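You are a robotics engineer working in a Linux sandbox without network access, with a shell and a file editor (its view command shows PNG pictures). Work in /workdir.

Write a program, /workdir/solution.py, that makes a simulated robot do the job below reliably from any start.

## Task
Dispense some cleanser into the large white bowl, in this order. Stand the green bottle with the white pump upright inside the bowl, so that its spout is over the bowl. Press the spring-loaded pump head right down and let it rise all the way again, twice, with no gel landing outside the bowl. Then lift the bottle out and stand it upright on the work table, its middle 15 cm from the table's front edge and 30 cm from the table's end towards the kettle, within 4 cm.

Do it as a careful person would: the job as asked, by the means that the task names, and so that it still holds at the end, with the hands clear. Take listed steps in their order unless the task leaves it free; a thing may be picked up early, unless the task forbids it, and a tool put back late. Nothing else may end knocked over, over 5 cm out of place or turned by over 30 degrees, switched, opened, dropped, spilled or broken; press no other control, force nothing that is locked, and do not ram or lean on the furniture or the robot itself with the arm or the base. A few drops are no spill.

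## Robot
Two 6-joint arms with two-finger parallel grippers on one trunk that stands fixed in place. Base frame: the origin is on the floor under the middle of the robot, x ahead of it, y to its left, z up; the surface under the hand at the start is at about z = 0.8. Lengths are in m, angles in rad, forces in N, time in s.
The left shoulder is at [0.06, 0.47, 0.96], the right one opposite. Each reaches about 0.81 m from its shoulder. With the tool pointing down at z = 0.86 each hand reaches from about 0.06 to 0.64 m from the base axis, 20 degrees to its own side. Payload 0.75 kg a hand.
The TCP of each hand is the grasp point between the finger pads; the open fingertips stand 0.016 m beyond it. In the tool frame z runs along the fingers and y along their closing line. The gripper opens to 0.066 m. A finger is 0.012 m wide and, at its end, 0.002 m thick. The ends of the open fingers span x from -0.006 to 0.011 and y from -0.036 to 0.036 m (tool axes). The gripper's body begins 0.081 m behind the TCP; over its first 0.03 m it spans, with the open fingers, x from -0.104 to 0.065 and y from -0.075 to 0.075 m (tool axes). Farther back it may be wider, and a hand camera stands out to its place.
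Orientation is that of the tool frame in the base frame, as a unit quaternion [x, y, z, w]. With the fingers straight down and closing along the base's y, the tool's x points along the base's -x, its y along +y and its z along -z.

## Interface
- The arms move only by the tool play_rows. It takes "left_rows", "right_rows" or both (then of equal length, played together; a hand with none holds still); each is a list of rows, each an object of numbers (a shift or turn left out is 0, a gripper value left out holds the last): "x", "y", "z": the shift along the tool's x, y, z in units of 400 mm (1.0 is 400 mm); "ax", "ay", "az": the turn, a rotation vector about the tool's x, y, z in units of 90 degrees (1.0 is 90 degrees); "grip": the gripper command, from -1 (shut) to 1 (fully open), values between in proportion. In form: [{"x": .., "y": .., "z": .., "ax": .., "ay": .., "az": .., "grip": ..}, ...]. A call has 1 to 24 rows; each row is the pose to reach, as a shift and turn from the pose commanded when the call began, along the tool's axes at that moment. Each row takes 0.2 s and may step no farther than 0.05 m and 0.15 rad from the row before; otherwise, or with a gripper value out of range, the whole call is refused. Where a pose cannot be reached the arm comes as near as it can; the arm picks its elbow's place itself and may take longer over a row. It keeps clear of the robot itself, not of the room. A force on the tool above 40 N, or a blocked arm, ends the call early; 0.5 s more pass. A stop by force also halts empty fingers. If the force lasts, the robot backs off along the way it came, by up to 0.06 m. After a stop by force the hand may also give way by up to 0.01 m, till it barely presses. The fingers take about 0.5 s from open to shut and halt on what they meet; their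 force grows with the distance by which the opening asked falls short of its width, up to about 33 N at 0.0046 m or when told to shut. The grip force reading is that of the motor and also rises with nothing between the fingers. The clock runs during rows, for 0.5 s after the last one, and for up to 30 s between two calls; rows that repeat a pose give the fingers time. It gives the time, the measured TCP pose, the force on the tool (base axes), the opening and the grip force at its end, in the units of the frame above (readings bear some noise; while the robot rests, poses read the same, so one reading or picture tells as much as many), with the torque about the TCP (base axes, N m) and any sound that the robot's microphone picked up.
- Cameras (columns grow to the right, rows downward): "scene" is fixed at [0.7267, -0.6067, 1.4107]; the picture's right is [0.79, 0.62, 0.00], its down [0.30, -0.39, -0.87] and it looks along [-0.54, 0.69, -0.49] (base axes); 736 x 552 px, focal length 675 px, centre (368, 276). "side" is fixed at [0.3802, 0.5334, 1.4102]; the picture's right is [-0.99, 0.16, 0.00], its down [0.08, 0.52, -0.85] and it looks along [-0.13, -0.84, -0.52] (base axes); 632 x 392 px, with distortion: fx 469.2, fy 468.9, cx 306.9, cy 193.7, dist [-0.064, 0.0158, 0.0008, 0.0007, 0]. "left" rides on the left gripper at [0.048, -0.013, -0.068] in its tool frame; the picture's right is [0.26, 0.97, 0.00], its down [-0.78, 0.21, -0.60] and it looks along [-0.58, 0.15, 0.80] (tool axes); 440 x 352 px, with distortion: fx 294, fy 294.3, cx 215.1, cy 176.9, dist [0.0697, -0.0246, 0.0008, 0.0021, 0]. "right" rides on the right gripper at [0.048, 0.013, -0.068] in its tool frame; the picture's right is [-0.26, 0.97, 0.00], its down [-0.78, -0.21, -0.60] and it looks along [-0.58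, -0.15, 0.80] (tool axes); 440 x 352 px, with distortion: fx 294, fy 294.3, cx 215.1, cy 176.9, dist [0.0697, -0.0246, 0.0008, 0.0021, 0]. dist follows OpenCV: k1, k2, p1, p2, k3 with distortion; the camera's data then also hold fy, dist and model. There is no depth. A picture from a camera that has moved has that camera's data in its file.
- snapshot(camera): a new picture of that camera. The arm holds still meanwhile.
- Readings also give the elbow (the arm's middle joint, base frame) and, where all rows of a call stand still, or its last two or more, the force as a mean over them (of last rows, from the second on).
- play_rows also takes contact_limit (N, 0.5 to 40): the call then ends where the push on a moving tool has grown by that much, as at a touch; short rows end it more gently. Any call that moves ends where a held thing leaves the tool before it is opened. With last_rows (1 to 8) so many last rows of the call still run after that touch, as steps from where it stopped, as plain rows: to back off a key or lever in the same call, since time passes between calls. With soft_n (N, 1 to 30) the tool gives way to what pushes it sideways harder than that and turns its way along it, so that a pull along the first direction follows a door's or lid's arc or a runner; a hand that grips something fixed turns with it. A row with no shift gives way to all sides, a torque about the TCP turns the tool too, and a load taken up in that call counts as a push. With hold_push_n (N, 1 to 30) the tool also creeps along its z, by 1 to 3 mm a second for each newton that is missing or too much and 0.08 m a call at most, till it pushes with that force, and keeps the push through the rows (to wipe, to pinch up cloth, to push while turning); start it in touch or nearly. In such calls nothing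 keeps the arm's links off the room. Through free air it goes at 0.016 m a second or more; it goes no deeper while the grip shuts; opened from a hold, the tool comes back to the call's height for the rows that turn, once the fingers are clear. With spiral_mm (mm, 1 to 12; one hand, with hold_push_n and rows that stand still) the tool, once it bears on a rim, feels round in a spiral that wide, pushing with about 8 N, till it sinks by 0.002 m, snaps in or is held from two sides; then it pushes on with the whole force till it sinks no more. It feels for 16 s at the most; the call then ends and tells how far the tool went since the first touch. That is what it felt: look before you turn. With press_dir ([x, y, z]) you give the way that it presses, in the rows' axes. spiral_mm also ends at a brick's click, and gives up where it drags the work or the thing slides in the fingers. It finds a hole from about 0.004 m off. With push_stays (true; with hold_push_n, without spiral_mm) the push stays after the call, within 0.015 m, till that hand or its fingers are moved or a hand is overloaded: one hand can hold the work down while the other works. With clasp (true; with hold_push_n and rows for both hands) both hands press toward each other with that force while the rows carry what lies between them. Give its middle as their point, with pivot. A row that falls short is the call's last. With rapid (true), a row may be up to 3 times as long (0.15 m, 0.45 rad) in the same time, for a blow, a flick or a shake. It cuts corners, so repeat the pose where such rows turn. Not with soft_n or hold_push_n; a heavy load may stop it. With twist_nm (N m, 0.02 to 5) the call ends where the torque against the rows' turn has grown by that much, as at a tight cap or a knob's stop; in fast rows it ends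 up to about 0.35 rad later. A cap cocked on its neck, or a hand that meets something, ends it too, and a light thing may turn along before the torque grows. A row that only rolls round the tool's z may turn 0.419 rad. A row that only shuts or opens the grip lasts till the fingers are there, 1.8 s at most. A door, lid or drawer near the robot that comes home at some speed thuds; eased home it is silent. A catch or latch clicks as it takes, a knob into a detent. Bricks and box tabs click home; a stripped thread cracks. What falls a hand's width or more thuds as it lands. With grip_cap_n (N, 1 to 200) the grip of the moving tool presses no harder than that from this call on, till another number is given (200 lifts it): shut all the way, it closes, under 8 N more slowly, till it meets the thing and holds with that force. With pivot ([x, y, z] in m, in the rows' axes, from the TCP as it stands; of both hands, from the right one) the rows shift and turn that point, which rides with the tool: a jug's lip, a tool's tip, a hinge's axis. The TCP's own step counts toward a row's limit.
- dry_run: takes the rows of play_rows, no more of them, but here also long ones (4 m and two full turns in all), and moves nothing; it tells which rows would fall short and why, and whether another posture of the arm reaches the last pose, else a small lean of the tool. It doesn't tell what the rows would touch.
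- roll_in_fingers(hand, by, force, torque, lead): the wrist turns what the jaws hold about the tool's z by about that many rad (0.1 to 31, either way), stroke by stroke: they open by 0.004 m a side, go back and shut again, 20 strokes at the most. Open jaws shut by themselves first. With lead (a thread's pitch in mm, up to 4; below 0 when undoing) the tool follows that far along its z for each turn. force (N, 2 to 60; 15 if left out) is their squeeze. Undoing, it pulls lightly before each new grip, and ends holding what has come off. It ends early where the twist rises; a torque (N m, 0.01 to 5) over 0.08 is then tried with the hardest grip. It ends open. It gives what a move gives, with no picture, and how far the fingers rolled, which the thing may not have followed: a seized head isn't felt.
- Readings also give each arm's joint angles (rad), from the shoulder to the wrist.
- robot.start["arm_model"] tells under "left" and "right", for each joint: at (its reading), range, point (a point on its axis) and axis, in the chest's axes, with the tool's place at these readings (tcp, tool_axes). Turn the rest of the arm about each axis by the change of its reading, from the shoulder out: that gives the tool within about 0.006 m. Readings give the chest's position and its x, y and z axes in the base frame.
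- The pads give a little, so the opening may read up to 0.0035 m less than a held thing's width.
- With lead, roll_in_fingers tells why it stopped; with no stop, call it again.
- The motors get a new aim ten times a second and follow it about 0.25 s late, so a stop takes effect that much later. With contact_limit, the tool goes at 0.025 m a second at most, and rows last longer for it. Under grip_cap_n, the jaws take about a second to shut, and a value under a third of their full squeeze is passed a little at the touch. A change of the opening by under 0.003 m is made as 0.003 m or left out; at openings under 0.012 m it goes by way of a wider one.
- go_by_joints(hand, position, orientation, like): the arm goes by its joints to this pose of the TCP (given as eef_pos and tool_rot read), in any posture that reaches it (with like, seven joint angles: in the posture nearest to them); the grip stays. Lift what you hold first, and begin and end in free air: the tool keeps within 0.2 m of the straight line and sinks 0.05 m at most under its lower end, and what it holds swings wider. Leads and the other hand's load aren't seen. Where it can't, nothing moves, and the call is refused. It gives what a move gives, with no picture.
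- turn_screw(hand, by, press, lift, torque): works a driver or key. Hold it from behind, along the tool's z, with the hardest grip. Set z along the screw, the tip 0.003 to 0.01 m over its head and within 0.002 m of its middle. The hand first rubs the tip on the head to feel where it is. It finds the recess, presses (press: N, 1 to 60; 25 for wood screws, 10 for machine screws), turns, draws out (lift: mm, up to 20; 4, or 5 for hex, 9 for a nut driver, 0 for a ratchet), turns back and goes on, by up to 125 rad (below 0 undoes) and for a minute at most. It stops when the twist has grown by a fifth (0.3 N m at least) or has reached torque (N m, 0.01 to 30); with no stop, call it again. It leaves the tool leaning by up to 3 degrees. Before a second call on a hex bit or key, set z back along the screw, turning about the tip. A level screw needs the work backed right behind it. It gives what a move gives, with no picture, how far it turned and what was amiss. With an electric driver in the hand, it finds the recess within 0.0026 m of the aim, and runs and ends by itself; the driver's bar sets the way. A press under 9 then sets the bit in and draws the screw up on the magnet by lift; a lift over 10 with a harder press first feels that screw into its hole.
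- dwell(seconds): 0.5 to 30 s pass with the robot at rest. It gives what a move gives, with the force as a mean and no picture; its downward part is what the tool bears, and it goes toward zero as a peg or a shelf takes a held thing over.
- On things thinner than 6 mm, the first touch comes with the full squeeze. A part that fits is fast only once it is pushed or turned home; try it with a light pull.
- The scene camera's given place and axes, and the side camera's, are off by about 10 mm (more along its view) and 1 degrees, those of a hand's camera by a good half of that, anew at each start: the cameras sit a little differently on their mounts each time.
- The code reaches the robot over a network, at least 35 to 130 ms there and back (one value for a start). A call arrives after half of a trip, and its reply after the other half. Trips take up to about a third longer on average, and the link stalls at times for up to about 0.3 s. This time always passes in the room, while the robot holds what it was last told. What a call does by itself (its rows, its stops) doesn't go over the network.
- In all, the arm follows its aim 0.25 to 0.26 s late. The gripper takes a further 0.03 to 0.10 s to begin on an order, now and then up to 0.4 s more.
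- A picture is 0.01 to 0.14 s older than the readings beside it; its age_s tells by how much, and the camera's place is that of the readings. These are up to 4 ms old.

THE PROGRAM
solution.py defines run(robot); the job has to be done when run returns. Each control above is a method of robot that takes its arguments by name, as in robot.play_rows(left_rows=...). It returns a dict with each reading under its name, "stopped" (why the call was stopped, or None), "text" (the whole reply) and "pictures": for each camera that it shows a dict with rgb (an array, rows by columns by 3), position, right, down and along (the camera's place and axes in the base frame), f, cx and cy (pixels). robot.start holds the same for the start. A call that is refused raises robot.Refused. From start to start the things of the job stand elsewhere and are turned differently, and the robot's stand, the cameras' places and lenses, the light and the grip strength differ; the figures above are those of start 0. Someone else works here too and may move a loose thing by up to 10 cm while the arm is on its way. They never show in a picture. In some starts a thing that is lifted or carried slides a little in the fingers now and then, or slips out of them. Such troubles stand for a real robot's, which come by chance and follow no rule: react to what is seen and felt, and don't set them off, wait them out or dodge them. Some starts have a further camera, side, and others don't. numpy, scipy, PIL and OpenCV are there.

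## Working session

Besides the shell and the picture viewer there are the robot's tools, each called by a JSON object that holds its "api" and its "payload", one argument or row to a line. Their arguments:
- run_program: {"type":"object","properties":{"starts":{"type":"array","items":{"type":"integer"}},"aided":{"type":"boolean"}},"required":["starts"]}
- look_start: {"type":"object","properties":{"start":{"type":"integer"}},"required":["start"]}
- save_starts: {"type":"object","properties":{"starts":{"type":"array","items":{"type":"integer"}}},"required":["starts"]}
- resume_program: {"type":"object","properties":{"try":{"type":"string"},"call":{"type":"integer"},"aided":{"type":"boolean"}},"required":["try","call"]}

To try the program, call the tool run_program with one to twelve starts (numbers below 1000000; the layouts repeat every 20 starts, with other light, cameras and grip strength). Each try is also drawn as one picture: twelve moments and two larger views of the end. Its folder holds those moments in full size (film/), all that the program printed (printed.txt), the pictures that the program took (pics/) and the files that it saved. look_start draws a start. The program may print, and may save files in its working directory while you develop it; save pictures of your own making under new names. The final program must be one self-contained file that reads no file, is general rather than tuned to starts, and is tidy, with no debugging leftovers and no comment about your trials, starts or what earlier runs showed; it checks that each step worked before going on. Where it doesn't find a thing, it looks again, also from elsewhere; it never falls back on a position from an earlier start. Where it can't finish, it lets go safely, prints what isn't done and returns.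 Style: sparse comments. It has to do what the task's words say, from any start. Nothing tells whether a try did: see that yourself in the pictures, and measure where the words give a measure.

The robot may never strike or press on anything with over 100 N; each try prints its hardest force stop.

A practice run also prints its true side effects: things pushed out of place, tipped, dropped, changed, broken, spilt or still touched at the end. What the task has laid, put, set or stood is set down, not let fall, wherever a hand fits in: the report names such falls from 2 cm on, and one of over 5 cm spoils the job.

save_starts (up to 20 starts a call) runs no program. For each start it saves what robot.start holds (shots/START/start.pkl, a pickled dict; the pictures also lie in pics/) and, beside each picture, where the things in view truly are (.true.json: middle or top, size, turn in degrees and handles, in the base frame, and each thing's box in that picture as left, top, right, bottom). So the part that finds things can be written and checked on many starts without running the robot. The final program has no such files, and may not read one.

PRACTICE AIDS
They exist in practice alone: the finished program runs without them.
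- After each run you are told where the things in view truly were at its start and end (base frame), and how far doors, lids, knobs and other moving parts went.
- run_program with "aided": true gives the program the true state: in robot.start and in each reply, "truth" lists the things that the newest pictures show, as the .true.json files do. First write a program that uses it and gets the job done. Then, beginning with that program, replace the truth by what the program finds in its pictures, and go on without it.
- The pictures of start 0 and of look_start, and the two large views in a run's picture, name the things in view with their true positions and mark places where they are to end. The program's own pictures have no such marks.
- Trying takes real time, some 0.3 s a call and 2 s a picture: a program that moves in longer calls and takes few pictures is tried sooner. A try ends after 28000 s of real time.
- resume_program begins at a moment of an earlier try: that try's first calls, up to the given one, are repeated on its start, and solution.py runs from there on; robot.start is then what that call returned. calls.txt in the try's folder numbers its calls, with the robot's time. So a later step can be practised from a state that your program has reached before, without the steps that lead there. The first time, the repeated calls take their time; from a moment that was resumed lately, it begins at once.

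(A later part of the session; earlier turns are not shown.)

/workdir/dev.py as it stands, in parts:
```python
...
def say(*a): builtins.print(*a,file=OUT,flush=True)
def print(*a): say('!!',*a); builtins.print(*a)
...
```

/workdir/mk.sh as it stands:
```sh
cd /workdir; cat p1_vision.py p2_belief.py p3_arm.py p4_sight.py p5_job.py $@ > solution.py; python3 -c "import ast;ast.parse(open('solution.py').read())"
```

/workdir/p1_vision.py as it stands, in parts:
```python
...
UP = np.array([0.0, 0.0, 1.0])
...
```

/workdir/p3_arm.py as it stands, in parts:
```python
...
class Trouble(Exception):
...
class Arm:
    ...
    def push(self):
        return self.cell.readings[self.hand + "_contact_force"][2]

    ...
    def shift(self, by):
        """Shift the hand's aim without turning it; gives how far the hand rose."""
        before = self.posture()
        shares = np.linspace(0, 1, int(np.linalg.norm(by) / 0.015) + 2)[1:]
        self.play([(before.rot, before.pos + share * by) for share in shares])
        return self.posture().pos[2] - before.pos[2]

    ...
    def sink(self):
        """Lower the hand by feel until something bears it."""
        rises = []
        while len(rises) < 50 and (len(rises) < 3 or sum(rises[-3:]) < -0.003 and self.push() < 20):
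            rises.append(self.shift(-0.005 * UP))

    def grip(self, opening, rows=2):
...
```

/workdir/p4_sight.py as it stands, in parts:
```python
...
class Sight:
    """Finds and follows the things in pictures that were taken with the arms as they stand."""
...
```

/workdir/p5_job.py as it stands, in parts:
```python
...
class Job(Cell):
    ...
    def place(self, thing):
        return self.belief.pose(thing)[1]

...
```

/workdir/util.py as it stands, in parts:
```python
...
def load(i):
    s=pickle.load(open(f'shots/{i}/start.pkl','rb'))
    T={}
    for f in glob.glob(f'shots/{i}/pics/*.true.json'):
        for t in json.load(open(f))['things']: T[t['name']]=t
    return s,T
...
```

```bash
cd /workdir && cat > blind.py <<'EOF'

_pib,_put=Job.put_in_bowl,Job.put; B=[0]
def blind(s):
    if not B[0]:
        B[0]=1; say('BLIND')
        if s.place('table')[0]>0.25: Sight.see=lambda *a,**k:0
        else: Job.put_in_bowl=Job.pump=lambda *a:(_ for _ in ()).throw(Trouble('practice refusal'))
Job.put_in_bowl=lambda s,a:(blind(s),_pib(s,a))
Job.put=lambda s,a,p:(blind(s),_put(s,a,p))
EOF
sh mk.sh dev.py blind.py
```

```text
(no output)
```

{"api": "run_program", "payload": {
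  "starts": [0,4,13],
  "aided": true
}}

```text
start 0: the program ran to its end; ended at 230 s after 146 calls; force stops 0; side effects: none; picture: runs/026_start0/film.png
truly, at the start (base frame, m): cleanser bottle middle [0.46, 0.009, 0.871], turned 15.0 degrees; splash bowl middle [0.388, -0.221, 0.833], turned -65.0 degrees; cleanser pump middle [0.468, 0.011, 0.975], slid to -0.0 (shut 0.0, open 0.013); work table top [0.608, -0.269, 0.8], turned 180.0 degrees; timer dial middle [0.555, -0.165, 0.837], turned to 0.0 degrees (shut 0.0, open 180.0); wind-up timer middle [0.555, -0.165, 0.814], turned -90.0 degrees
truly, at the end (base frame, m): cleanser bottle middle [0.309, 0.001, 0.871], turned 26.0 degrees; splash bowl middle [0.388, -0.221, 0.833], turned -65.0 degrees; cleanser pump middle [0.317, 0.005, 0.975], slid to -0.0 (shut 0.0, open 0.013); work table top [0.608, -0.269, 0.8], turned 180.0 degrees; timer dial middle [0.555, -0.165, 0.837], turned to 0.0 degrees (shut 0.0, open 180.0); wind-up timer middle [0.555, -0.165, 0.814], turned -90.0 degrees
truly, parts that move: cleanser pump slides from 0 (shut) to 13 (open) mm: -0 at the start, -0 to -0 on the way, -0 at the end; timer dial turns from 0 (shut) to 180 (open) degrees: 0 at the start, 0 to 0 on the way, 0 at the end; work table brush drawer slides from 0 (shut) to 328 (open) mm: 0 at the start, 0 to 0 on the way, 0 at the end; mist pump slides from 0 (shut) to 6 (open) mm: -0 at the start, -0 to -0 on the way, -0 at the end
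Trouble: the bottle is not where it was
Trouble: practice refusal
Trouble: practice refusal
Trouble: practice refusal
Trouble: practice refusal
Trouble: practice refusal
Trouble: practice refusal
Trouble: practice refusal
Trouble: practice refusal
Trouble: practice refusal
Trouble: practice refusal
Trouble: practice refusal
Trouble: practice refusal
Not done: 2 of 2 pump strokes into the bowl; standing the bottle at its place on the table

start 4: the program ran to its end; ended at 108 s after 96 calls; force stops 0; side effects: none; picture: runs/026_start4/film.png
truly, at the start (base frame, m): cleanser bottle middle [0.495, -0.02, 0.871], turned -35.0 degrees; splash bowl middle [0.393, -0.221, 0.833], turned 108.0 degrees; cleanser pump middle [0.502, -0.025, 0.975], slid to -0.0 (shut 0.0, open 0.013); work table top [0.658, -0.269, 0.8], turned 180.0 degrees; timer dial middle [0.605, -0.165, 0.837], turned to 0.0 degrees (shut 0.0, open 180.0); wind-up timer middle [0.605, -0.165, 0.814], turned -90.0 degrees
truly, at the end (base frame, m): cleanser bottle middle [0.358, 0.004, 0.871], turned -23.0 degrees; splash bowl middle [0.393, -0.221, 0.833], turned 108.0 degrees; cleanser pump middle [0.366, 0.001, 0.975], slid to -0.0 (shut 0.0, open 0.013); work table top [0.658, -0.269, 0.8], turned 180.0 degrees; timer dial middle [0.605, -0.165, 0.837], turned to 0.0 degrees (shut 0.0, open 180.0); wind-up timer middle [0.605, -0.165, 0.814], turned -90.0 degrees
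truly, parts that move: cleanser pump slides from 0 (shut) to 13 (open) mm: -0 at the start, -0 to -0 on the way, -0 at the end; timer dial turns from 0 (shut) to 180 (open) degrees: 0 at the start, 0 to 0 on the way, 0 at the end; work table brush drawer slides from 0 (shut) to 328 (open) mm: 0 at the start, 0 to 0 on the way, 0 at the end
Trouble: the bottle has left its place in the fingers
Trouble: the bottle has left its place in the fingers
Trouble: the bottle has left its place in the fingers
Trouble: the bottle has left its place in the fingers
Trouble: the bottle has left its place in the fingers
Trouble: the bottle has left its place in the fingers
Trouble: the bottle has left its place in the fingers
Trouble: the bottle has left its place in the fingers
Trouble: the bottle has left its place in the fingers
Trouble: the bottle has left its place in the fingers
Trouble: the bottle has left its place in the fingers
Trouble: the bottle has left its place in the fingers
Trouble: the bottle has left its place in the fingers
Not done: 2 of 2 pump strokes into the bowl; standing the bottle at its place on the table

start 13: the program ran to its end; ended at 90 s after 73 calls; force stops 0; side effects: cleanser bottle was let fall 4 cm into its place; picture: runs/026_start13/film.png
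truly, at the start (base frame, m): cleanser bottle middle [0.498, 0.044, 0.871], turned 84.0 degrees; splash bowl middle [0.384, -0.155, 0.833], turned 56.0 degrees; cleanser pump middle [0.499, 0.052, 0.975], slid to -0.0 (shut 0.0, open 0.013); work table top [0.658, -0.219, 0.8], turned 180.0 degrees
truly, at the end (base frame, m): cleanser bottle middle [0.412, 0.0, 0.871], turned 3.0 degrees; splash bowl middle [0.384, -0.155, 0.833], turned 56.0 degrees; cleanser pump middle [0.421, 0.0, 0.975], slid to -0.0 (shut 0.0, open 0.013); work table top [0.658, -0.219, 0.8], turned 180.0 degrees; timer dial middle [0.605, -0.115, 0.837], turned to 0.0 degrees (shut 0.0, open 180.0); wind-up timer middle [0.605, -0.115, 0.814], turned -90.0 degrees
truly, parts that move: cleanser pump slides from 0 (shut) to 13 (open) mm: -0 at the start, -0 to -0 on the way, -0 at the end; work table brush drawer slides from 0 (shut) to 328 (open) mm: 0 at the start, 0 to 0 on the way, 0 at the end; timer dial turns from 0 (shut) to 180 (open) degrees: 0 at the start, 0 to 0 on the way, 0 at the end; work table mask drawer slides from 0 (shut) to 328 (open) mm: -0 at the start, -0 to -0 on the way, -0 at the end
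Trouble: the bottle has left its place in the fingers
Trouble: the bottle has left its place in the fingers
Trouble: the bottle has left its place in the fingers
Trouble: the bottle has left its place in the fingers
Trouble: the bottle has left its place in the fingers
Trouble: the bottle has left its place in the fingers
Trouble: the bottle has left its place in the fingers
Trouble: the bottle has left its place in the fingers
Trouble: the bottle has left its place in the fingers
Trouble: the bottle has left its place in the fingers
Trouble: the bottle has left its place in the fingers
Trouble: the bottle has left its place in the fingers
Trouble: the bottle has left its place in the fingers
Not done: 2 of 2 pump strokes into the bowl; standing the bottle at its place on the table
```

```bash
cd /workdir && grep -v '^     ' runs/026_start13/dev.txt | tail -42 | cut -c1-190; echo; grep -v '^     ' runs/026_start4/dev.txt | tail -48 | cut -c1-190
```

```text
== put_in_bowl
#48 69 l d1 [ 378.8 -153.5 1045. ] [14.  0. -1.] q [ 0.1 -0.1] F [-8. 13. -5.] 0.029  [0.383, -0.155, 0.972] 0 -0.0
!! Trouble: the bottle has left its place in the fingers
== recover
== put_in_bowl
#50 70 l d1 [ 378.7 -153.6 1045. ] [14.  0. -1.] q [ 0.1 -0.1] F [-6.  9. -4.] 0.029  [0.383, -0.155, 0.972] 0 -0.0
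!! Trouble: the bottle has left its place in the fingers
== recover
== put_in_bowl
#52 71 l d1 [ 378.7 -153.7 1044.8] [14.  0. -0.] q [ 0.  -0.1] F [ 2. -3.  0.] 0.029  [0.383, -0.155, 0.972] 0 -0.0
!! Trouble: the bottle has left its place in the fingers
== recover
== put_in_bowl
#54 72 l d1 [ 378.6 -153.4 1043.3] [14.  0. -1.] q [ 0.  -0.1] F [  5. -10.   2.] 0.029  [0.383, -0.155, 0.97] 0 -0.0
!! Trouble: the bottle has left its place in the fingers
== recover
== put_in_bowl
#56 73 l d1 [ 379.  -153.  1042.4] [14.  0. -1.] q [ 0.1 -0.1] F [-0.  2. -4.] 0.029  [0.382, -0.155, 0.969] 0 -0.0
!! Trouble: the bottle has left its place in the fingers
== recover
== put_in_bowl
#58 74 l d2 [ 380.  -152.3 1042.5] [14.  0. -1.] q [ 0.  -0.1] F [  6. -13.   2.] 0.029  [0.384, -0.154, 0.969] 0 -0.0
!! Trouble: the bottle has left its place in the fingers
== recover
== put_in_bowl
#60 75 l d2 [ 380.2 -152.2 1042.4] [14.  0. -1.] q [ 0.  -0.1] F [  8. -13.  -1.] 0.029  [0.384, -0.154, 0.969] 0 -0.0
!! Trouble: the bottle has left its place in the fingers
== put
#62 78 l d166 [ 353.     8.8 1033.9] [15. -0. -1.] q [ 0.  -0.3] F [  9. -17.  -7.] 0.029  [0.356, 0.008, 0.961] 1 -0.0
#64 79 l d5 [ 352.5    9.8 1033.4] [15.  0. -1.] q [ 0.  -0.4] F [  9. -14.  -3.] 0.029  [0.356, 0.009, 0.961] 1 -0.0
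#65 80 l d5 [ 352.7   10.1 1034.6] [14. -0. -1.] q [ 0.  -0.4] F [  5. -10.   0.] 0.029  [0.357, 0.008, 0.962] 0 -0.0
#66 80 l d5 [ 352.3   11.1 1033.9] [14. -0. -1.] q [ 0.  -0.4] F [ 3. -9.  1.] 0.029  [0.357, 0.009, 0.961] 1 -0.0
#67 82 l d0 [ 352.9   11.9 1032.8] [14. -0. -1.] q [ 0.  -0.4] F [ 1. -4. -4.] 0.0556  [0.379, 0.022, 0.928] 17 -0.0
#68 83 l d10 [ 351.8   13.1 1027.1] [16. -0. -1.] q [ 0.  -0.4] F [  0.   2. -13.] 0.056  [0.415, 0.019, 0.925] 33 -0.0
#69 84 l d16 [ 351.9   13.3 1049.2] [14.  0. -1.] q [ 0.  -0.3] F [ -1.   1. -10.] 0.056  [0.414, 0.004, 0.873] 3 -0.0
== withdraw
#70 84 r d0 [ 254.1 -361.5 1161.6] [99.  2. 15.] q [0.  2.1] F [ 2. -0.  0.] 0.0661  [0.412, 0.0, 0.871] 0 -0.0
== withdraw
#71 86 l d30 [ 351.4   22.1 1097.3] [38.  0.  0.] q [0.  0.5] F [-10.  13.  -8.] 0.056  [0.412, 0.0, 0.871] 0 -0.0
#73 90 l d0 [ 351.8   22.1 1098.3] [38.  0.  0.] q [0.  0.5] F [-7. 11. -7.] 0.0658  [0.412, 0.0, 0.871] 0 -0.0
!! Not done: 2 of 2 pump strokes into the bowl; standing the bottle at its place on the table
maxrss MB 178 cpu 24

#55 68 r d1 [ 394.1 -219.1 1042.5] [14.  0. -0.] q [-0.  -0.4] F [-1.  0. -5.] 0.0288  [0.393, -0.22, 0.969] 1 -0.0
!! Trouble: the bottle has left its place in the fingers
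== recover
== put_in_bowl
#57 69 r d2 [ 394.9 -220.  1041.9] [15.  0.  1.] q [ 0.  -0.3] F [ 1. -1. -8.] 0.0288  [0.393, -0.22, 0.969] 1 -0.0
!! Trouble: the bottle has left its place in the fingers
== put
#59 73 r d225 [ 357.    -0.5 1047.8] [14.  0. -1.] q [ 0.  -0.3] F [ -9. -12.  -5.] 0.0288  [0.358, -0.002, 0.975] 1 -0.0
#61 74 r d5 [ 357.9    0.8 1045.1] [14.  0. -1.] q [ 0.  -0.3] F [-3. -4.  1.] 0.0288  [0.359, 0.0, 0.972] 1 -0.0
#62 75 r d5 [ 358.4    1.6 1042.3] [14.  0. -1.] q [ 0.  -0.3] F [2. 1. 3.] 0.0288  [0.359, 0.001, 0.97] 2 -0.0
#63 76 r d5 [ 358.2    1.5 1038. ] [14.  0. -1.] q [ 0.  -0.3] F [2. 1. 3.] 0.0288  [0.359, 0.0, 0.965] 2 -0.0
#64 76 r d5 [ 358.4    1.8 1032.6] [14.  0. -1.] q [ 0.  -0.3] F [-0.  1.  4.] 0.0288  [0.36, 0.001, 0.96] 2 -0.0
#65 77 r d5 [ 358.3    2.4 1026.8] [14.  0. -1.] q [ 0.  -0.3] F [0. 1. 3.] 0.0288  [0.359, 0.001, 0.954] 2 -0.0
#66 78 r d5 [ 358.6    2.5 1021.7] [14.  0. -1.] q [ 0.  -0.4] F [-0.  1.  3.] 0.0288  [0.359, 0.001, 0.949] 2 -0.0
#67 79 r d5 [ 358.1    1.9 1017.7] [14.  0. -1.] q [ 0.  -0.4] F [0. 2. 3.] 0.0288  [0.359, 0.001, 0.945] 2 -0.0
#68 80 r d5 [ 358.     2.5 1011.5] [14.  0. -1.] q [ 0.  -0.4] F [0. 2. 2.] 0.0288  [0.359, 0.002, 0.939] 2 -0.0
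#69 80 r d5 [ 358.1    2.6 1006.5] [14.  0. -1.] q [ 0.  -0.4] F [0. 1. 3.] 0.0288  [0.359, 0.002, 0.934] 2 -0.0
#70 81 r d5 [ 358.2    2.8 1001.7] [14.  0. -1.] q [ 0.  -0.4] F [1. 1. 3.] 0.0288  [0.359, 0.002, 0.929] 2 -0.0
#71 82 r d5 [357.9   2.3 996.8] [14.  0. -0.] q [ 0.  -0.4] F [1. 1. 3.] 0.0288  [0.359, 0.001, 0.924] 2 -0.0
#72 82 r d5 [358.2   2.6 992.1] [14.  0. -0.] q [ 0.  -0.5] F [1. 2. 4.] 0.0288  [0.359, 0.002, 0.919] 2 -0.0
#73 83 r d5 [357.8   3.  987.7] [14.  0. -1.] q [ 0.  -0.5] F [1. 2. 4.] 0.0288  [0.359, 0.002, 0.915] 2 -0.0
#74 84 r d5 [357.8   3.1 982.3] [14.  0. -0.] q [ 0.  -0.5] F [2. 2. 4.] 0.0288  [0.359, 0.002, 0.91] 2 -0.0
#75 85 r d5 [357.6   3.  977.3] [14.  0. -0.] q [ 0.  -0.5] F [0. 1. 4.] 0.0288  [0.359, 0.002, 0.904] 2 -0.0
#76 86 r d5 [357.5   3.3 972.7] [14.  0. -0.] q [ 0.  -0.5] F [1. 2. 3.] 0.0288  [0.358, 0.002, 0.9] 2 -0.0
#77 86 r d5 [357.7   3.  966.9] [14.  0. -0.] q [ 0.  -0.5] F [1. 2. 4.] 0.0288  [0.358, 0.002, 0.894] 2 -0.0
#78 87 r d5 [357.2   3.1 962.5] [14.  0. -0.] q [ 0.  -0.5] F [0. 2. 4.] 0.0288  [0.358, 0.002, 0.89] 2 -0.0
#79 88 r d5 [357.1   3.1 956.6] [14.  0. -0.] q [ 0.  -0.6] F [2. 2. 3.] 0.0288  [0.358, 0.002, 0.884] 2 -0.0
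#80 89 r d5 [356.7   2.7 952.3] [14.  0. -0.] q [ 0.  -0.6] F [1. 2. 3.] 0.0288  [0.358, 0.002, 0.879] 2 -0.0
#81 90 r d5 [355.9   3.3 946.9] [14.  0. -0.] q [ 0.  -0.6] F [2. 2. 4.] 0.0288  [0.357, 0.003, 0.874] 2 -0.0
#82 90 r d5 [356.3   3.9 944.4] [13.  0. -0.] q [ 0.  -0.6] F [-0. -1.  5.] 0.0288  [0.357, 0.003, 0.872] 1 -0.0
#83 91 r d5 [356.2   4.5 944.2] [13.  0. -0.] q [ 0.  -0.6] F [-2. -1.  7.] 0.0288  [0.357, 0.003, 0.872] 1 -0.0
#84 92 r d5 [356.9   4.8 944.2] [12.  0. -0.] q [ 0.  -0.6] F [-2. -2.  9.] 0.0288  [0.357, 0.004, 0.871] 1 -0.0
#85 94 r d0 [356.8   4.9 944.4] [12.  0. -0.] q [ 0.  -0.6] F [-0. -0.  2.] 0.0556  [0.358, 0.004, 0.871] 0 -0.0
#86 94 r d10 [355.9   3.8 938.1] [14.  0. -0.] q [ 0.  -0.6] F [ 2.  2. -4.] 0.0556  [0.358, 0.004, 0.871] 0 -0.0
#87 96 r d16 [355.4   2.  943. ] [15.  0. -0.] q [ 0.  -0.6] F [  1.   0. -11.] 0.0556  [0.358, 0.004, 0.871] 0 -0.0
#88 96 r d11 [355.1   1.1 953.1] [15.  0. -0.] q [ 0.  -0.5] F [  0.  -1. -10.] 0.0556  [0.358, 0.004, 0.871] 0 -0.0
#89 97 r d0 [355.2   1.3 953.6] [15.  0. -0.] q [ 0.  -0.5] F [  1.   0. -10.] 0.0556  [0.358, 0.004, 0.871] 0 -0.0
== back_out
#90 98 r d7 [355.    0.9 959.3] [15.  0. -0.] q [ 0.  -0.5] F [  0.  -1. -10.] 0.0556  [0.358, 0.004, 0.871] 0 -0.0
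#91 100 r d85 [313.  -67.7 966.7] [14.  1. -0.] q [ 0.  -0.6] F [ 5. 11. -6.] 0.0556  [0.358, 0.004, 0.871] 0 -0.0
== withdraw
#92 102 r d113 [ 316.8  -74.2 1077.4] [40. -1. -0.] q [0.  0.5] F [ 0.  0. -7.] 0.0556  [0.358, 0.004, 0.871] 0 -0.0
#94 106 r d0 [ 317.   -74.8 1078. ] [40. -0. -0.] q [0.  0.5] F [-1. -3. -4.] 0.0656  [0.358, 0.004, 0.871] 0 -0.0
== withdraw
#95 107 l d0 [ 255.4  360.6 1159.1] [98. -3. -2.] q [0. 2.] F [ 9. -4.  6.] 0.066  [0.358, 0.004, 0.871] 0 -0.0
#96 108 l d0 [ 255.5  360.9 1159.2] [98. -3. -2.] q [-0.  2.] F [ 5. -1.  1.] 0.066  [0.358, 0.004, 0.871] 0 -0.0
!! Not done: 2 of 2 pump strokes into the bowl; standing the bottle at its place on the table
maxrss MB 178 cpu 24
```

```bash
cd /workdir && python3 - <<'EOF'
s=open('p3_arm.py').read()
old='''        """Lower the hand by feel until something bears it."""
        rises = []
        while len(rises) < 50 and (len(rises) < 3 or sum(rises[-3:]) < -0.003 and self.push() < 20):
            rises.append(self.shift(-0.005 * UP))
'''
new='''        """Lower the hand by feel until something bears it. The first steps may only take up friction."""
        rises = []
        while len(rises) < 60 and self.push() < 20 and (len(rises) < 10 or sum(rises[-4:]) < -0.003):
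            rises.append(self.shift(-0.005 * UP))
        self.shift(0.016 * UP)
'''
assert old in s
open('p3_arm.py','w').write(s.replace(old,new))
EOF
sed -i "s/>0.25: Sight.see/>0: Sight.see/" blind.py; sh mk.sh dev.py blind.py
```

```text
(no output)
```

{"api": "run_program", "payload": {
  "starts": [13,2,7,21],
  "aided": true
}}

```text
start 13: the program ran to its end; ended at 116 s after 102 calls; force stops 0; side effects: none; picture: runs/027_start13/film.png
truly, at the start (base frame, m): cleanser bottle middle [0.498, 0.044, 0.871], turned 84.0 degrees; splash bowl middle [0.384, -0.155, 0.833], turned 56.0 degrees; cleanser pump middle [0.499, 0.052, 0.975], slid to -0.0 (shut 0.0, open 0.013); work table top [0.658, -0.219, 0.8], turned 180.0 degrees
truly, at the end (base frame, m): cleanser bottle middle [0.356, 0.004, 0.871], turned 43.0 degrees; splash bowl middle [0.384, -0.155, 0.833], turned 56.0 degrees; cleanser pump middle [0.363, 0.01, 0.975], slid to -0.0 (shut 0.0, open 0.013); work table top [0.658, -0.219, 0.8], turned 180.0 degrees; timer dial middle [0.605, -0.115, 0.837], turned to 0.0 degrees (shut 0.0, open 180.0); wind-up timer middle [0.605, -0.115, 0.814], turned -90.0 degrees
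truly, parts that move: cleanser pump slides from 0 (shut) to 13 (open) mm: -0 at the start, -0 to -0 on the way, -0 at the end; work table brush drawer slides from 0 (shut) to 328 (open) mm: 0 at the start, 0 to 0 on the way, 0 at the end; timer dial turns from 0 (shut) to 180 (open) degrees: 0 at the start, 0 to 0 on the way, 0 at the end; work table mask drawer slides from 0 (shut) to 328 (open) mm: -0 at the start, -0 to -0 on the way, -0 at the end
Trouble: the bottle has left its place in the fingers
Trouble: the bottle has left its place in the fingers
Trouble: the bottle has left its place in the fingers
Trouble: the bottle has left its place in the fingers
Trouble: the bottle has left its place in the fingers
Trouble: the bottle has left its place in the fingers
Trouble: the bottle has left its place in the fingers
Trouble: the bottle has left its place in the fingers
Trouble: the bottle has left its place in the fingers
Trouble: the bottle has left its place in the fingers
Trouble: the bottle has left its place in the fingers
Trouble: the bottle has left its place in the fingers
Trouble: the bottle has left its place in the fingers
Not done: 2 of 2 pump strokes into the bowl; standing the bottle at its place on the table

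start 2: the program ran to its end; ended at 111 s after 98 calls; force stops 0; side effects: none; picture: runs/027_start2/film.png
truly, at the start (base frame, m): cleanser bottle middle [0.432, 0.011, 0.871], turned -17.0 degrees; splash bowl middle [0.351, -0.15, 0.833], turned 89.0 degrees; cleanser pump middle [0.44, 0.008, 0.975], slid to -0.0 (shut 0.0, open 0.013); work table top [0.608, -0.269, 0.8], turned 180.0 degrees; timer dial middle [0.555, -0.165, 0.837], turned to 0.0 degrees (shut 0.0, open 180.0); wind-up timer middle [0.555, -0.165, 0.814], turned -90.0 degrees
truly, at the end (base frame, m): cleanser bottle middle [0.309, 0.015, 0.871], turned -5.0 degrees; splash bowl middle [0.351, -0.15, 0.833], turned 89.0 degrees; cleanser pump middle [0.317, 0.014, 0.975], slid to -0.0 (shut 0.0, open 0.013); work table top [0.608, -0.269, 0.8], turned 180.0 degrees; timer dial middle [0.555, -0.165, 0.837], turned to 0.0 degrees (shut 0.0, open 180.0); wind-up timer middle [0.555, -0.165, 0.814], turned -90.0 degrees
truly, parts that move: cleanser pump slides from 0 (shut) to 13 (open) mm: -0 at the start, -0 to -0 on the way, -0 at the end; timer dial turns from 0 (shut) to 180 (open) degrees: 0 at the start, 0 to 0 on the way, 0 at the end; work table mask drawer slides from 0 (shut) to 328 (open) mm: -0 at the start, -0 to -0 on the way, -0 at the end; work table brush drawer slides from 0 (shut) to 328 (open) mm: 0 at the start, 0 to 0 on the way, 0 at the end
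Trouble: the bottle has left its place in the fingers
Trouble: the bottle has left its place in the fingers
Trouble: the bottle has left its place in the fingers
Trouble: the bottle has left its place in the fingers
Trouble: the bottle has left its place in the fingers
Trouble: the bottle has left its place in the fingers
Trouble: the bottle has left its place in the fingers
Trouble: the bottle has left its place in the fingers
Trouble: the bottle has left its place in the fingers
Trouble: the bottle has left its place in the fingers
Trouble: the bottle has left its place in the fingers
Trouble: the bottle has left its place in the fingers
Trouble: the bottle has left its place in the fingers
Not done: 2 of 2 pump strokes into the bowl; standing the bottle at its place on the table

start 7: the program ran to its end; ended at 124 s after 105 calls; force stops 0; side effects: none; picture: runs/027_start7/film.png
truly, at the start (base frame, m): cleanser bottle middle [0.573, 0.088, 0.871], turned 61.0 degrees; splash bowl middle [0.465, -0.191, 0.833], turned 157.0 degrees; cleanser pump middle [0.577, 0.095, 0.975], slid to -0.0 (shut 0.0, open 0.013); work table top [0.708, -0.169, 0.8], turned 180.0 degrees
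truly, at the end (base frame, m): cleanser bottle middle [0.408, -0.011, 0.871], turned 37.0 degrees; splash bowl middle [0.465, -0.191, 0.833], turned 157.0 degrees; cleanser pump middle [0.415, -0.006, 0.975], slid to -0.0 (shut 0.0, open 0.013); work table top [0.708, -0.169, 0.8], turned 180.0 degrees; timer dial middle [0.655, -0.065, 0.837], turned to 0.0 degrees (shut 0.0, open 180.0); wind-up timer middle [0.655, -0.065, 0.814], turned -90.0 degrees
truly, parts that move: cleanser pump slides from 0 (shut) to 13 (open) mm: -0 at the start, -0 to -0 on the way, -0 at the end; work table brush drawer slides from 0 (shut) to 328 (open) mm: 0 at the start, 0 to 0 on the way, 0 at the end; timer dial turns from 0 (shut) to 180 (open) degrees: 0 at the start, 0 to 0 on the way, 0 at the end; work table mask drawer slides from 0 (shut) to 328 (open) mm: -0 at the start, -0 to -0 on the way, -0 at the end
Trouble: the bottle has left its place in the fingers
Trouble: the bottle has left its place in the fingers
Trouble: the bottle has left its place in the fingers
Trouble: the bottle has left its place in the fingers
Trouble: the bottle has left its place in the fingers
Trouble: the bottle has left its place in the fingers
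Trouble: the bottle has left its place in the fingers
Trouble: the bottle has left its place in the fingers
Trouble: the bottle has left its place in the fingers
Trouble: the bottle has left its place in the fingers
Trouble: the bottle has left its place in the fingers
Trouble: the bottle has left its place in the fingers
Trouble: the bottle has left its place in the fingers
Not done: 2 of 2 pump strokes into the bowl; standing the bottle at its place on the table

start 21: the program ran to its end; ended at 153 s after 122 calls; force stops 0; side effects: none; picture: runs/027_start21/film.png
truly, at the start (base frame, m): cleanser bottle middle [0.544, 0.068, 0.871], turned -64.0 degrees; splash bowl middle [0.458, -0.115, 0.833], turned -91.0 degrees; cleanser pump middle [0.548, 0.06, 0.975], slid to -0.0 (shut 0.0, open 0.013); work table top [0.708, -0.219, 0.8], turned 180.0 degrees
truly, at the end (base frame, m): cleanser bottle middle [0.413, 0.033, 0.871], turned -84.0 degrees; splash bowl middle [0.458, -0.115, 0.833], turned -91.0 degrees; cleanser pump middle [0.413, 0.024, 0.975], slid to -0.0 (shut 0.0, open 0.013); work table top [0.708, -0.219, 0.8], turned 180.0 degrees; timer dial middle [0.655, -0.115, 0.837], turned to 0.0 degrees (shut 0.0, open 180.0)
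truly, parts that move: cleanser pump slides from 0 (shut) to 13 (open) mm: -0 at the start, -0 to -0 on the way, -0 at the end; work table brush drawer slides from 0 (shut) to 328 (open) mm: 0 at the start, 0 to 0 on the way, 0 at the end; timer dial turns from 0 (shut) to 180 (open) degrees: 0 at the start, 0 to 0 on the way, 0 at the end; work table mask drawer slides from 0 (shut) to 328 (open) mm: -0 at the start, -0 to -0 on the way, -0 at the end
Trouble: the bottle is not where it was
Trouble: the bottle has left its place in the fingers
Trouble: the bottle has left its place in the fingers
Trouble: the bottle has left its place in the fingers
Trouble: the bottle has left its place in the fingers
Trouble: the bottle has left its place in the fingers
Trouble: the bottle has left its place in the fingers
Trouble: the bottle has left its place in the fingers
Trouble: the bottle has left its place in the fingers
Trouble: the bottle has left its place in the fingers
Trouble: the bottle has left its place in the fingers
Trouble: the bottle has left its place in the fingers
Trouble: the bottle has left its place in the fingers
Not done: 2 of 2 pump strokes into the bowl; standing the bottle at its place on the table
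```

```bash
cd /workdir && sh mk.sh && awk 'length>120{print FILENAME": "FNR}' solution.py; python3 - <<'EOF'
import ast,re
src=open('solution.py').read(); t=ast.parse(src)
names=[n.name for n in ast.walk(t) if isinstance(n,(ast.FunctionDef,ast.ClassDef))]
for n in t.body:
    if isinstance(n,ast.Assign):
        names+=[x.id for tg in n.targets for x in ast.walk(tg) if isinstance(x,ast.Name)]
    if isinstance(n,(ast.Import,ast.ImportFrom)): names+=[a.asname or a.name for a in n.names]
print('unused:',[n for n in set(names) if len(re.findall(r'\b'+n+r'\b',src))<2])
print('io:',re.findall(r'open\(|pickle|truth|imwrite',src))
EOF
cp solution.py final_v2.py; md5sum solution.py
```

```text
unused: []
io: []
be0b3a05e6a9cb9f5b5f850bfa7ca583  solution.py
```

{"api": "run_program", "payload": {
  "starts": [110,111,112,114,115,117],
  "aided": false
}}

```text
start 110: the program ran to its end; ended at 236 s after 180 calls; force stops 0; side effects: none; picture: runs/028_start110/film.png
truly, at the start (base frame, m): cleanser bottle middle [0.528, 0.055, 0.871], turned -96.0 degrees; splash bowl middle [0.368, -0.069, 0.833], turned 19.0 degrees; cleanser pump middle [0.527, 0.046, 0.975], slid to -0.0 (shut 0.0, open 0.013); work table top [0.658, -0.219, 0.8], turned 180.0 degrees
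truly, at the end (base frame, m): cleanser bottle middle [0.431, 0.142, 0.871], turned -92.0 degrees; splash bowl middle [0.368, -0.069, 0.833], turned 19.0 degrees; cleanser pump middle [0.431, 0.133, 0.975], slid to -0.0 (shut 0.0, open 0.013); work table top [0.658, -0.219, 0.8], turned 180.0 degrees
truly, parts that move: cleanser pump slides from 0 (shut) to 13 (open) mm: -0 at the start, -0 to 13 on the way, -0 at the end; work table brush drawer slides from 0 (shut) to 328 (open) mm: 0 at the start, 0 to 0 on the way, 0 at the end; timer dial turns from 0 (shut) to 180 (open) degrees: 0 at the start, 0 to 0 on the way, 0 at the end; work table mask drawer slides from 0 (shut) to 328 (open) mm: -0 at the start, -0 to -0 on the way, -0 at the end
Done: pumped twice into the bowl, and the bottle stands at its place.

start 111: the program ran to its end; ended at 231 s after 179 calls; force stops 0; side effects: none; picture: runs/028_start111/film.png
truly, at the start (base frame, m): cleanser bottle middle [0.478, 0.033, 0.871], turned 84.0 degrees; splash bowl middle [0.429, -0.201, 0.833], turned -171.0 degrees; cleanser pump middle [0.479, 0.041, 0.975], slid to -0.0 (shut 0.0, open 0.013); work table top [0.658, -0.219, 0.8], turned 180.0 degrees
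truly, at the end (base frame, m): cleanser bottle middle [0.431, 0.14, 0.871], turned 92.0 degrees; splash bowl middle [0.429, -0.201, 0.833], turned -171.0 degrees; cleanser pump middle [0.43, 0.148, 0.975], slid to -0.0 (shut 0.0, open 0.013); work table top [0.658, -0.219, 0.8], turned 180.0 degrees
truly, parts that move: cleanser pump slides from 0 (shut) to 13 (open) mm: -0 at the start, -0 to 13 on the way, -0 at the end; timer dial turns from 0 (shut) to 180 (open) degrees: 0 at the start, 0 to 0 on the way, 0 at the end; work table mask drawer slides from 0 (shut) to 328 (open) mm: -0 at the start, -0 to -0 on the way, -0 at the end; work table brush drawer slides from 0 (shut) to 328 (open) mm: 0 at the start, 0 to 0 on the way, 0 at the end
Done: pumped twice into the bowl, and the bottle stands at its place.

start 112: the program ran to its end; ended at 283 s after 205 calls; force stops 0; side effects: none; picture: runs/028_start112/film.png
truly, at the start (base frame, m): cleanser bottle middle [0.533, -0.002, 0.871], turned 49.0 degrees; splash bowl middle [0.44, -0.184, 0.833], turned -81.0 degrees; cleanser pump middle [0.539, 0.004, 0.975], slid to -0.0 (shut 0.0, open 0.013); work table top [0.658, -0.269, 0.8], turned 180.0 degrees
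truly, at the end (base frame, m): cleanser bottle middle [0.432, 0.09, 0.871], turned 72.0 degrees; splash bowl middle [0.44, -0.184, 0.833], turned -81.0 degrees; cleanser pump middle [0.434, 0.098, 0.975], slid to -0.0 (shut 0.0, open 0.013); work table top [0.658, -0.269, 0.8], turned 180.0 degrees
truly, parts that move: cleanser pump slides from 0 (shut) to 13 (open) mm: -0 at the start, -0 to 13 on the way, -0 at the end; timer dial turns from 0 (shut) to 180 (open) degrees: 0 at the start, 0 to 0 on the way, 0 at the end; work table mask drawer slides from 0 (shut) to 328 (open) mm: -0 at the start, -0 to -0 on the way, -0 at the end; work table brush drawer slides from 0 (shut) to 328 (open) mm: 0 at the start, 0 to 0 on the way, 0 at the end; mist pump slides from 0 (shut) to 6 (open) mm: -0 at the start, -0 to -0 on the way, -0 at the end
Trouble: the bottle is not where it was
Done: pumped twice into the bowl, and the bottle stands at its place.

start 114: the program ran to its end; ended at 509 s after 363 calls; force stops 0; side effects: none; picture: runs/028_start114/film.png
truly, at the start (base frame, m): cleanser bottle middle [0.57, 0.037, 0.871], turned 73.0 degrees; splash bowl middle [0.506, -0.174, 0.833], turned -93.0 degrees; cleanser pump middle [0.573, 0.045, 0.975], slid to -0.0 (shut 0.0, open 0.013); work table top [0.708, -0.219, 0.8], turned -180.0 degrees
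truly, at the end (base frame, m): cleanser bottle middle [0.477, 0.137, 0.871], turned 63.0 degrees; splash bowl middle [0.506, -0.174, 0.833], turned -92.0 degrees; cleanser pump middle [0.481, 0.145, 0.975], slid to -0.0 (shut 0.0, open 0.013); work table top [0.708, -0.219, 0.8], turned -180.0 degrees
truly, parts that move: cleanser pump slides from 0 (shut) to 13 (open) mm: -0 at the start, -0 to 13 on the way, -0 at the end; work table brush drawer slides from 0 (shut) to 328 (open) mm: 0 at the start, 0 to 0 on the way, 0 at the end; timer dial turns from 0 (shut) to 180 (open) degrees: 0 at the start, 0 to 0 on the way, 0 at the end; work table mask drawer slides from 0 (shut) to 328 (open) mm: -0 at the start, -0 to -0 on the way, -0 at the end
Trouble: the bottle is not where it was
Trouble: the right hand was stopped
Done: pumped twice into the bowl, and the bottle stands at its place.

start 115: the program ran to its end; ended at 304 s after 215 calls; force stops 0; side effects: none; picture: runs/028_start115/film.png
truly, at the start (base frame, m): cleanser bottle middle [0.466, 0.035, 0.871], turned -110.0 degrees; splash bowl middle [0.409, -0.271, 0.833], turned 164.0 degrees; cleanser pump middle [0.463, 0.027, 0.975], slid to -0.0 (shut 0.0, open 0.013); work table top [0.658, -0.219, 0.8], turned -180.0 degrees
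truly, at the end (base frame, m): cleanser bottle middle [0.428, 0.138, 0.871], turned -127.0 degrees; splash bowl middle [0.41, -0.271, 0.833], turned 164.0 degrees; cleanser pump middle [0.423, 0.131, 0.975], slid to -0.0 (shut 0.0, open 0.013); work table top [0.658, -0.219, 0.8], turned -180.0 degrees
truly, parts that move: cleanser pump slides from 0 (shut) to 13 (open) mm: -0 at the start, -0 to 13 on the way, -0 at the end; timer dial turns from 0 (shut) to 180 (open) degrees: 0 at the start, 0 to 0 on the way, 0 at the end; work table mask drawer slides from 0 (shut) to 328 (open) mm: -0 at the start, -0 to -0 on the way, -0 at the end; work table brush drawer slides from 0 (shut) to 328 (open) mm: 0 at the start, 0 to 0 on the way, 0 at the end; work table make-up drawer slides from 0 (shut) to 328 (open) mm: 0 at the start, 0 to 0 on the way, 0 at the end
Trouble: the right hand was stopped
Done: pumped twice into the bowl, and the bottle stands at its place.

start 117: the program ran to its end; ended at 269 s after 191 calls; force stops 0; side effects: none; picture: runs/028_start117/film.png
truly, at the start (base frame, m): cleanser bottle middle [0.505, 0.031, 0.871], turned -8.0 degrees; splash bowl middle [0.313, -0.147, 0.833], turned -132.0 degrees; cleanser pump middle [0.514, 0.03, 0.975], slid to -0.0 (shut 0.0, open 0.013); work table top [0.608, -0.219, 0.8], turned -180.0 degrees; timer dial middle [0.555, -0.115, 0.837], turned to 0.0 degrees (shut 0.0, open 180.0); wind-up timer middle [0.555, -0.115, 0.814], turned -90.0 degrees
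truly, at the end (base frame, m): cleanser bottle middle [0.38, 0.138, 0.871], turned -19.0 degrees; splash bowl middle [0.313, -0.147, 0.833], turned -132.0 degrees; cleanser pump middle [0.388, 0.135, 0.975], slid to -0.0 (shut 0.0, open 0.013); work table top [0.608, -0.219, 0.8], turned -180.0 degrees
truly, parts that move: cleanser pump slides from 0 (shut) to 13 (open) mm: -0 at the start, -0 to 13 on the way, -0 at the end; timer dial turns from 0 (shut) to 180 (open) degrees: 0 at the start, 0 to 0 on the way, 0 at the end; work table brush drawer slides from 0 (shut) to 328 (open) mm: 0 at the start, 0 to 0 on the way, 0 at the end; mist pump slides from 0 (shut) to 6 (open) mm: -0 at the start, -0 to -0 on the way, -0 at the end; work table mask drawer slides from 0 (shut) to 328 (open) mm: -0 at the start, -0 to -0 on the way, -0 at the end
Done: pumped twice into the bowl, and the bottle stands at its place.
```

View /workdir/runs/028_start114/film.png

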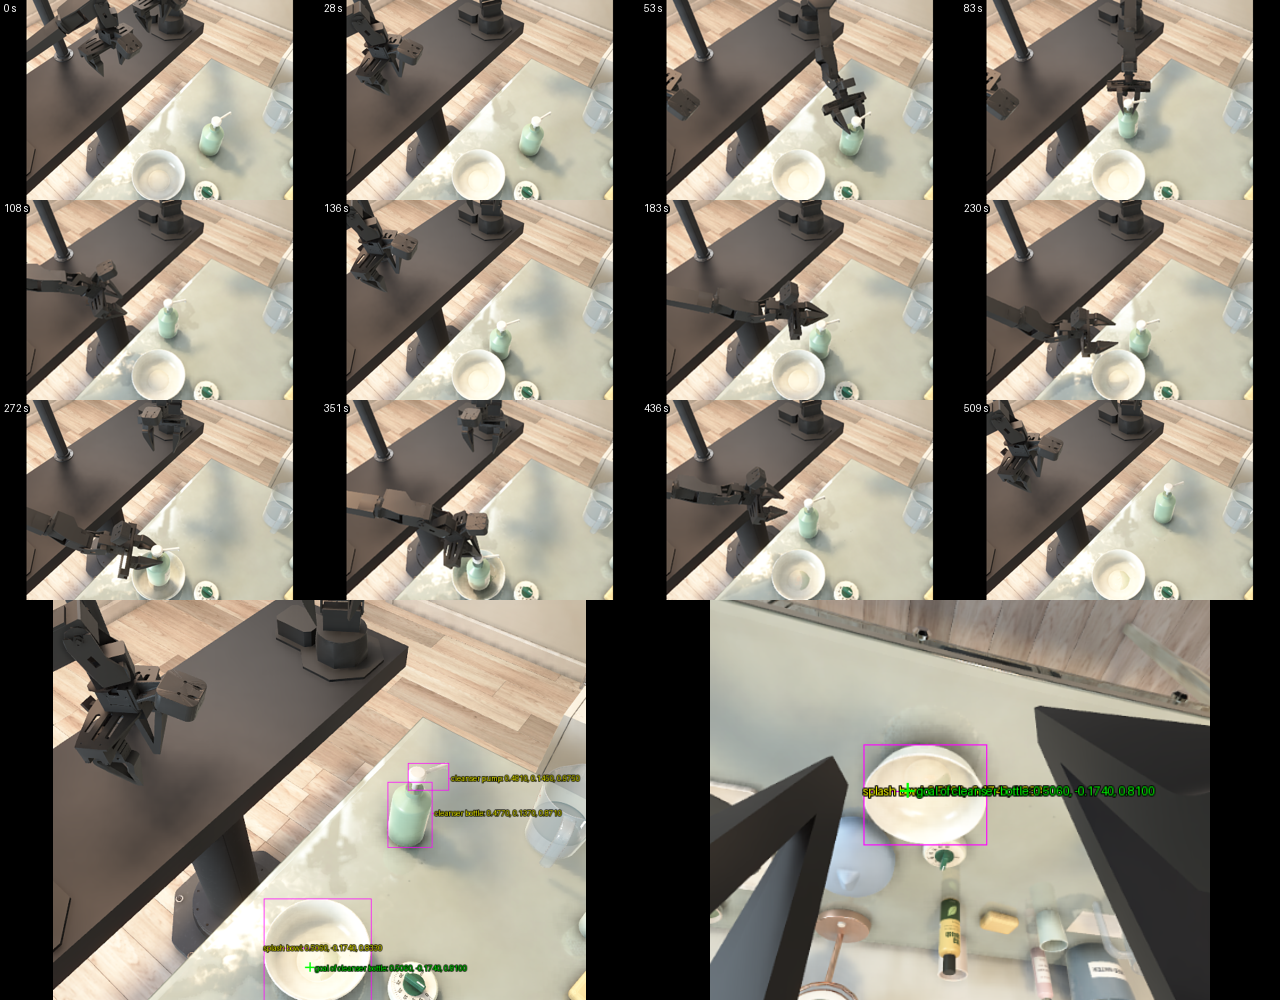

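```bash
cd /workdir && for s in 114 115; do grep -v -E 's (play_rows|snapshot|dwell)$' runs/028_start$s/calls.txt | head; ls runs/028_start$s/pics | wc -l; ls runs/028_start$s/pics | grep png | tr '\n' ' '; echo; done
```

```text
214
000_left.png 000_right.png 000_scene.png 000_side.png 004_right.png 005_left.png 006_scene.png 007_side.png 010_left.png 011_scene.png 012_side.png 017_left.png 021_left.png 023_left.png 028_left.png 030_left.png 035_left.png 037_left.png 041_left.png 043_left.png 046_left.png 050_left.png 053_left.png 061_left.png 065_left.png 071_left.png 081_right.png 084_right.png 102_right.png 103_left.png 104_scene.png 105_side.png 110_right.png 114_right.png 116_right.png 119_right.png 121_right.png 129_right.png 131_right.png 141_right.png 142_left.png 143_scene.png 144_side.png 149_right.png 152_right.png 156_right.png 159_right.png 161_right.png 173_right.png 175_right.png 178_right.png 182_right.png 184_left.png 185_scene.png 186_side.png 189_right.png 190_left.png 191_scene.png 192_side.png 195_right.png 203_right.png 207_right.png 212_right.png 215_left.png 216_scene.png 217_side.png 219_right.png 223_right.png 228_right.png 253_right.png 255_right.png 257_right.png 283_right.png 290_right.png 293_right.png 295_right.png 298_right.png 303_right.png 306_right.png 308_right.png 311_right.png 314_right.png 317_right.png 320_right.png 322_right.png 329_right.png 332_right.png 338_right.png 346_left.png 349_left.png 351_left.png 356_left.png 359_left.png 361_left.png 363_left.png 366_left.png 368_left.png 370_left.png 373_left.png 376_left.png 384_left.png 387_left.png 392_left.png 397_right.png 398_left.png 399_scene.png 400_side.png 
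146
000_left.png 000_right.png 000_scene.png 000_side.png 004_right.png 005_left.png 006_scene.png 007_side.png 010_left.png 011_scene.png 012_side.png 015_right.png 019_right.png 023_right.png 026_right.png 029_right.png 034_right.png 037_right.png 040_right.png 043_right.png 046_right.png 049_left.png 050_scene.png 051_side.png 054_right.png 055_left.png 057_scene.png 058_side.png 061_right.png 069_right.png 073_right.png 078_right.png 082_left.png 083_scene.png 084_side.png 086_right.png 090_right.png 093_right.png 113_right.png 116_right.png 122_right.png 144_right.png 152_right.png 155_right.png 157_right.png 162_right.png 164_right.png 170_right.png 173_right.png 175_right.png 177_right.png 188_right.png 189_left.png 190_scene.png 191_side.png 196_left.png 199_left.png 201_left.png 205_left.png 207_left.png 209_left.png 211_left.png 214_left.png 217_left.png 220_left.png 223_left.png 230_left.png 234_left.png 238_left.png 244_right.png 245_left.png 246_scene.png 247_side.png 
```

```bash
cd /workdir && cat > t_strip.py <<'EOF'
import sys,cv2,numpy as np
cols=int(sys.argv[1]); ims=[]
for f in sys.argv[2:]:
    im=cv2.resize(cv2.imread(f),(400,320)); cv2.putText(im,f.split('start')[1].replace('/pics/',' '),(4,16),0,0.55,(0,0,255),2); ims.append(im)
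while len(ims)%cols: ims.append(ims[0]*0)
cv2.imwrite('v/strip.jpg',np.vstack([np.hstack(ims[i:i+cols]) for i in range(0,len(ims),cols)]),[1,88])
EOF
A=runs/028_start114/pics; B=runs/028_start115/pics
python3 t_strip.py 4 $A/129_right.png $A/131_right.png $A/141_right.png $A/143_scene.png $B/175_right.png $B/177_right.png $B/188_right.png $B/190_scene.png; sed -n '118,130p' runs/028_start114/calls.txt; sed -n '156,168p' runs/028_start115/calls.txt
```

```text
118 196.8 s snapshot
119 197.0 s snapshot
120 197.1 s snapshot
121 197.3 s snapshot
122 217.7 s play_rows
123 221.4 s play_rows
124 222.4 s play_rows
125 222.5 s snapshot
126 225.5 s play_rows
127 227.6 s dwell
128 227.7 s snapshot
129 229.7 s play_rows
130 230.8 s play_rows
156 211.1 s dwell
157 212.9 s play_rows
158 213.9 s play_rows
159 216.5 s play_rows
160 220.8 s play_rows
161 220.9 s snapshot
162 221.0 s snapshot
163 221.1 s snapshot
164 221.2 s snapshot
165 242.4 s play_rows
166 245.6 s play_rows
167 246.6 s play_rows
168 246.7 s snapshot
```

View /workdir/v/strip.jpg

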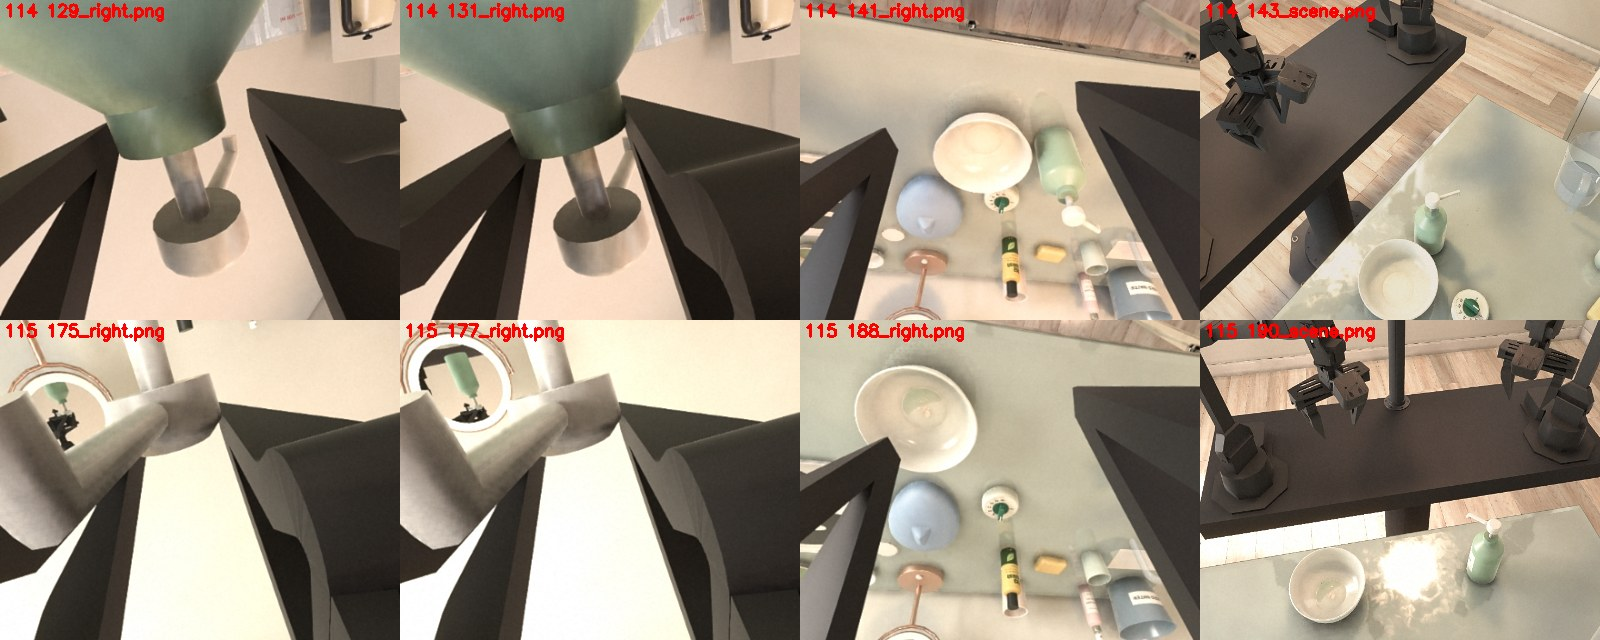

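```bash
cd /workdir && sed -n '138,158p' runs/028_start115/calls.txt | tr '\n' ';'; echo; sed -n '104,118p' runs/028_start114/calls.txt | tr '\n' ';'; echo; for f in 164 170 173 175 177; do python3 -c "
import json;d=json.load(open('runs/028_start115/pics/${f}_right.json'));print($f,d['position'])"; done; ls runs/028_start115/film
```

```text
138 182.9 s snapshot;139 184.7 s play_rows;140 184.8 s snapshot;141 186.6 s play_rows;142 187.7 s play_rows;143 188.7 s play_rows;144 189.6 s play_rows;145 190.6 s play_rows;146 190.7 s snapshot;147 193.1 s play_rows;148 193.1 s snapshot;149 196.0 s play_rows;150 196.1 s snapshot;151 200.3 s play_rows;152 200.3 s snapshot;153 206.1 s play_rows;154 207.0 s play_rows;155 209.0 s play_rows;156 211.1 s dwell;157 212.9 s play_rows;158 213.9 s play_rows;
104 173.8 s play_rows;105 174.9 s play_rows;106 175.9 s play_rows;107 176.9 s play_rows;108 177.1 s snapshot;109 179.4 s play_rows;110 179.5 s snapshot;111 183.4 s play_rows;112 185.4 s play_rows;113 187.6 s dwell;114 189.0 s play_rows;115 190.0 s play_rows;116 192.9 s play_rows;117 196.7 s play_rows;118 196.8 s snapshot;
164 [0.3264, -0.3141, 0.9218]
170 [0.3448, -0.3048, 0.922]
173 [0.3438, -0.3048, 0.9219]
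175 [0.3403, -0.307, 1.0124]
177 [0.3424, -0.3012, 1.0687]
00_0s.png
01_31s.png
02_50s.png
03_75s.png
04_87s.png
05_104s.png
06_123s.png
07_145s.png
08_182s.png
09_221s.png
10_270s.png
11_304s.png
```

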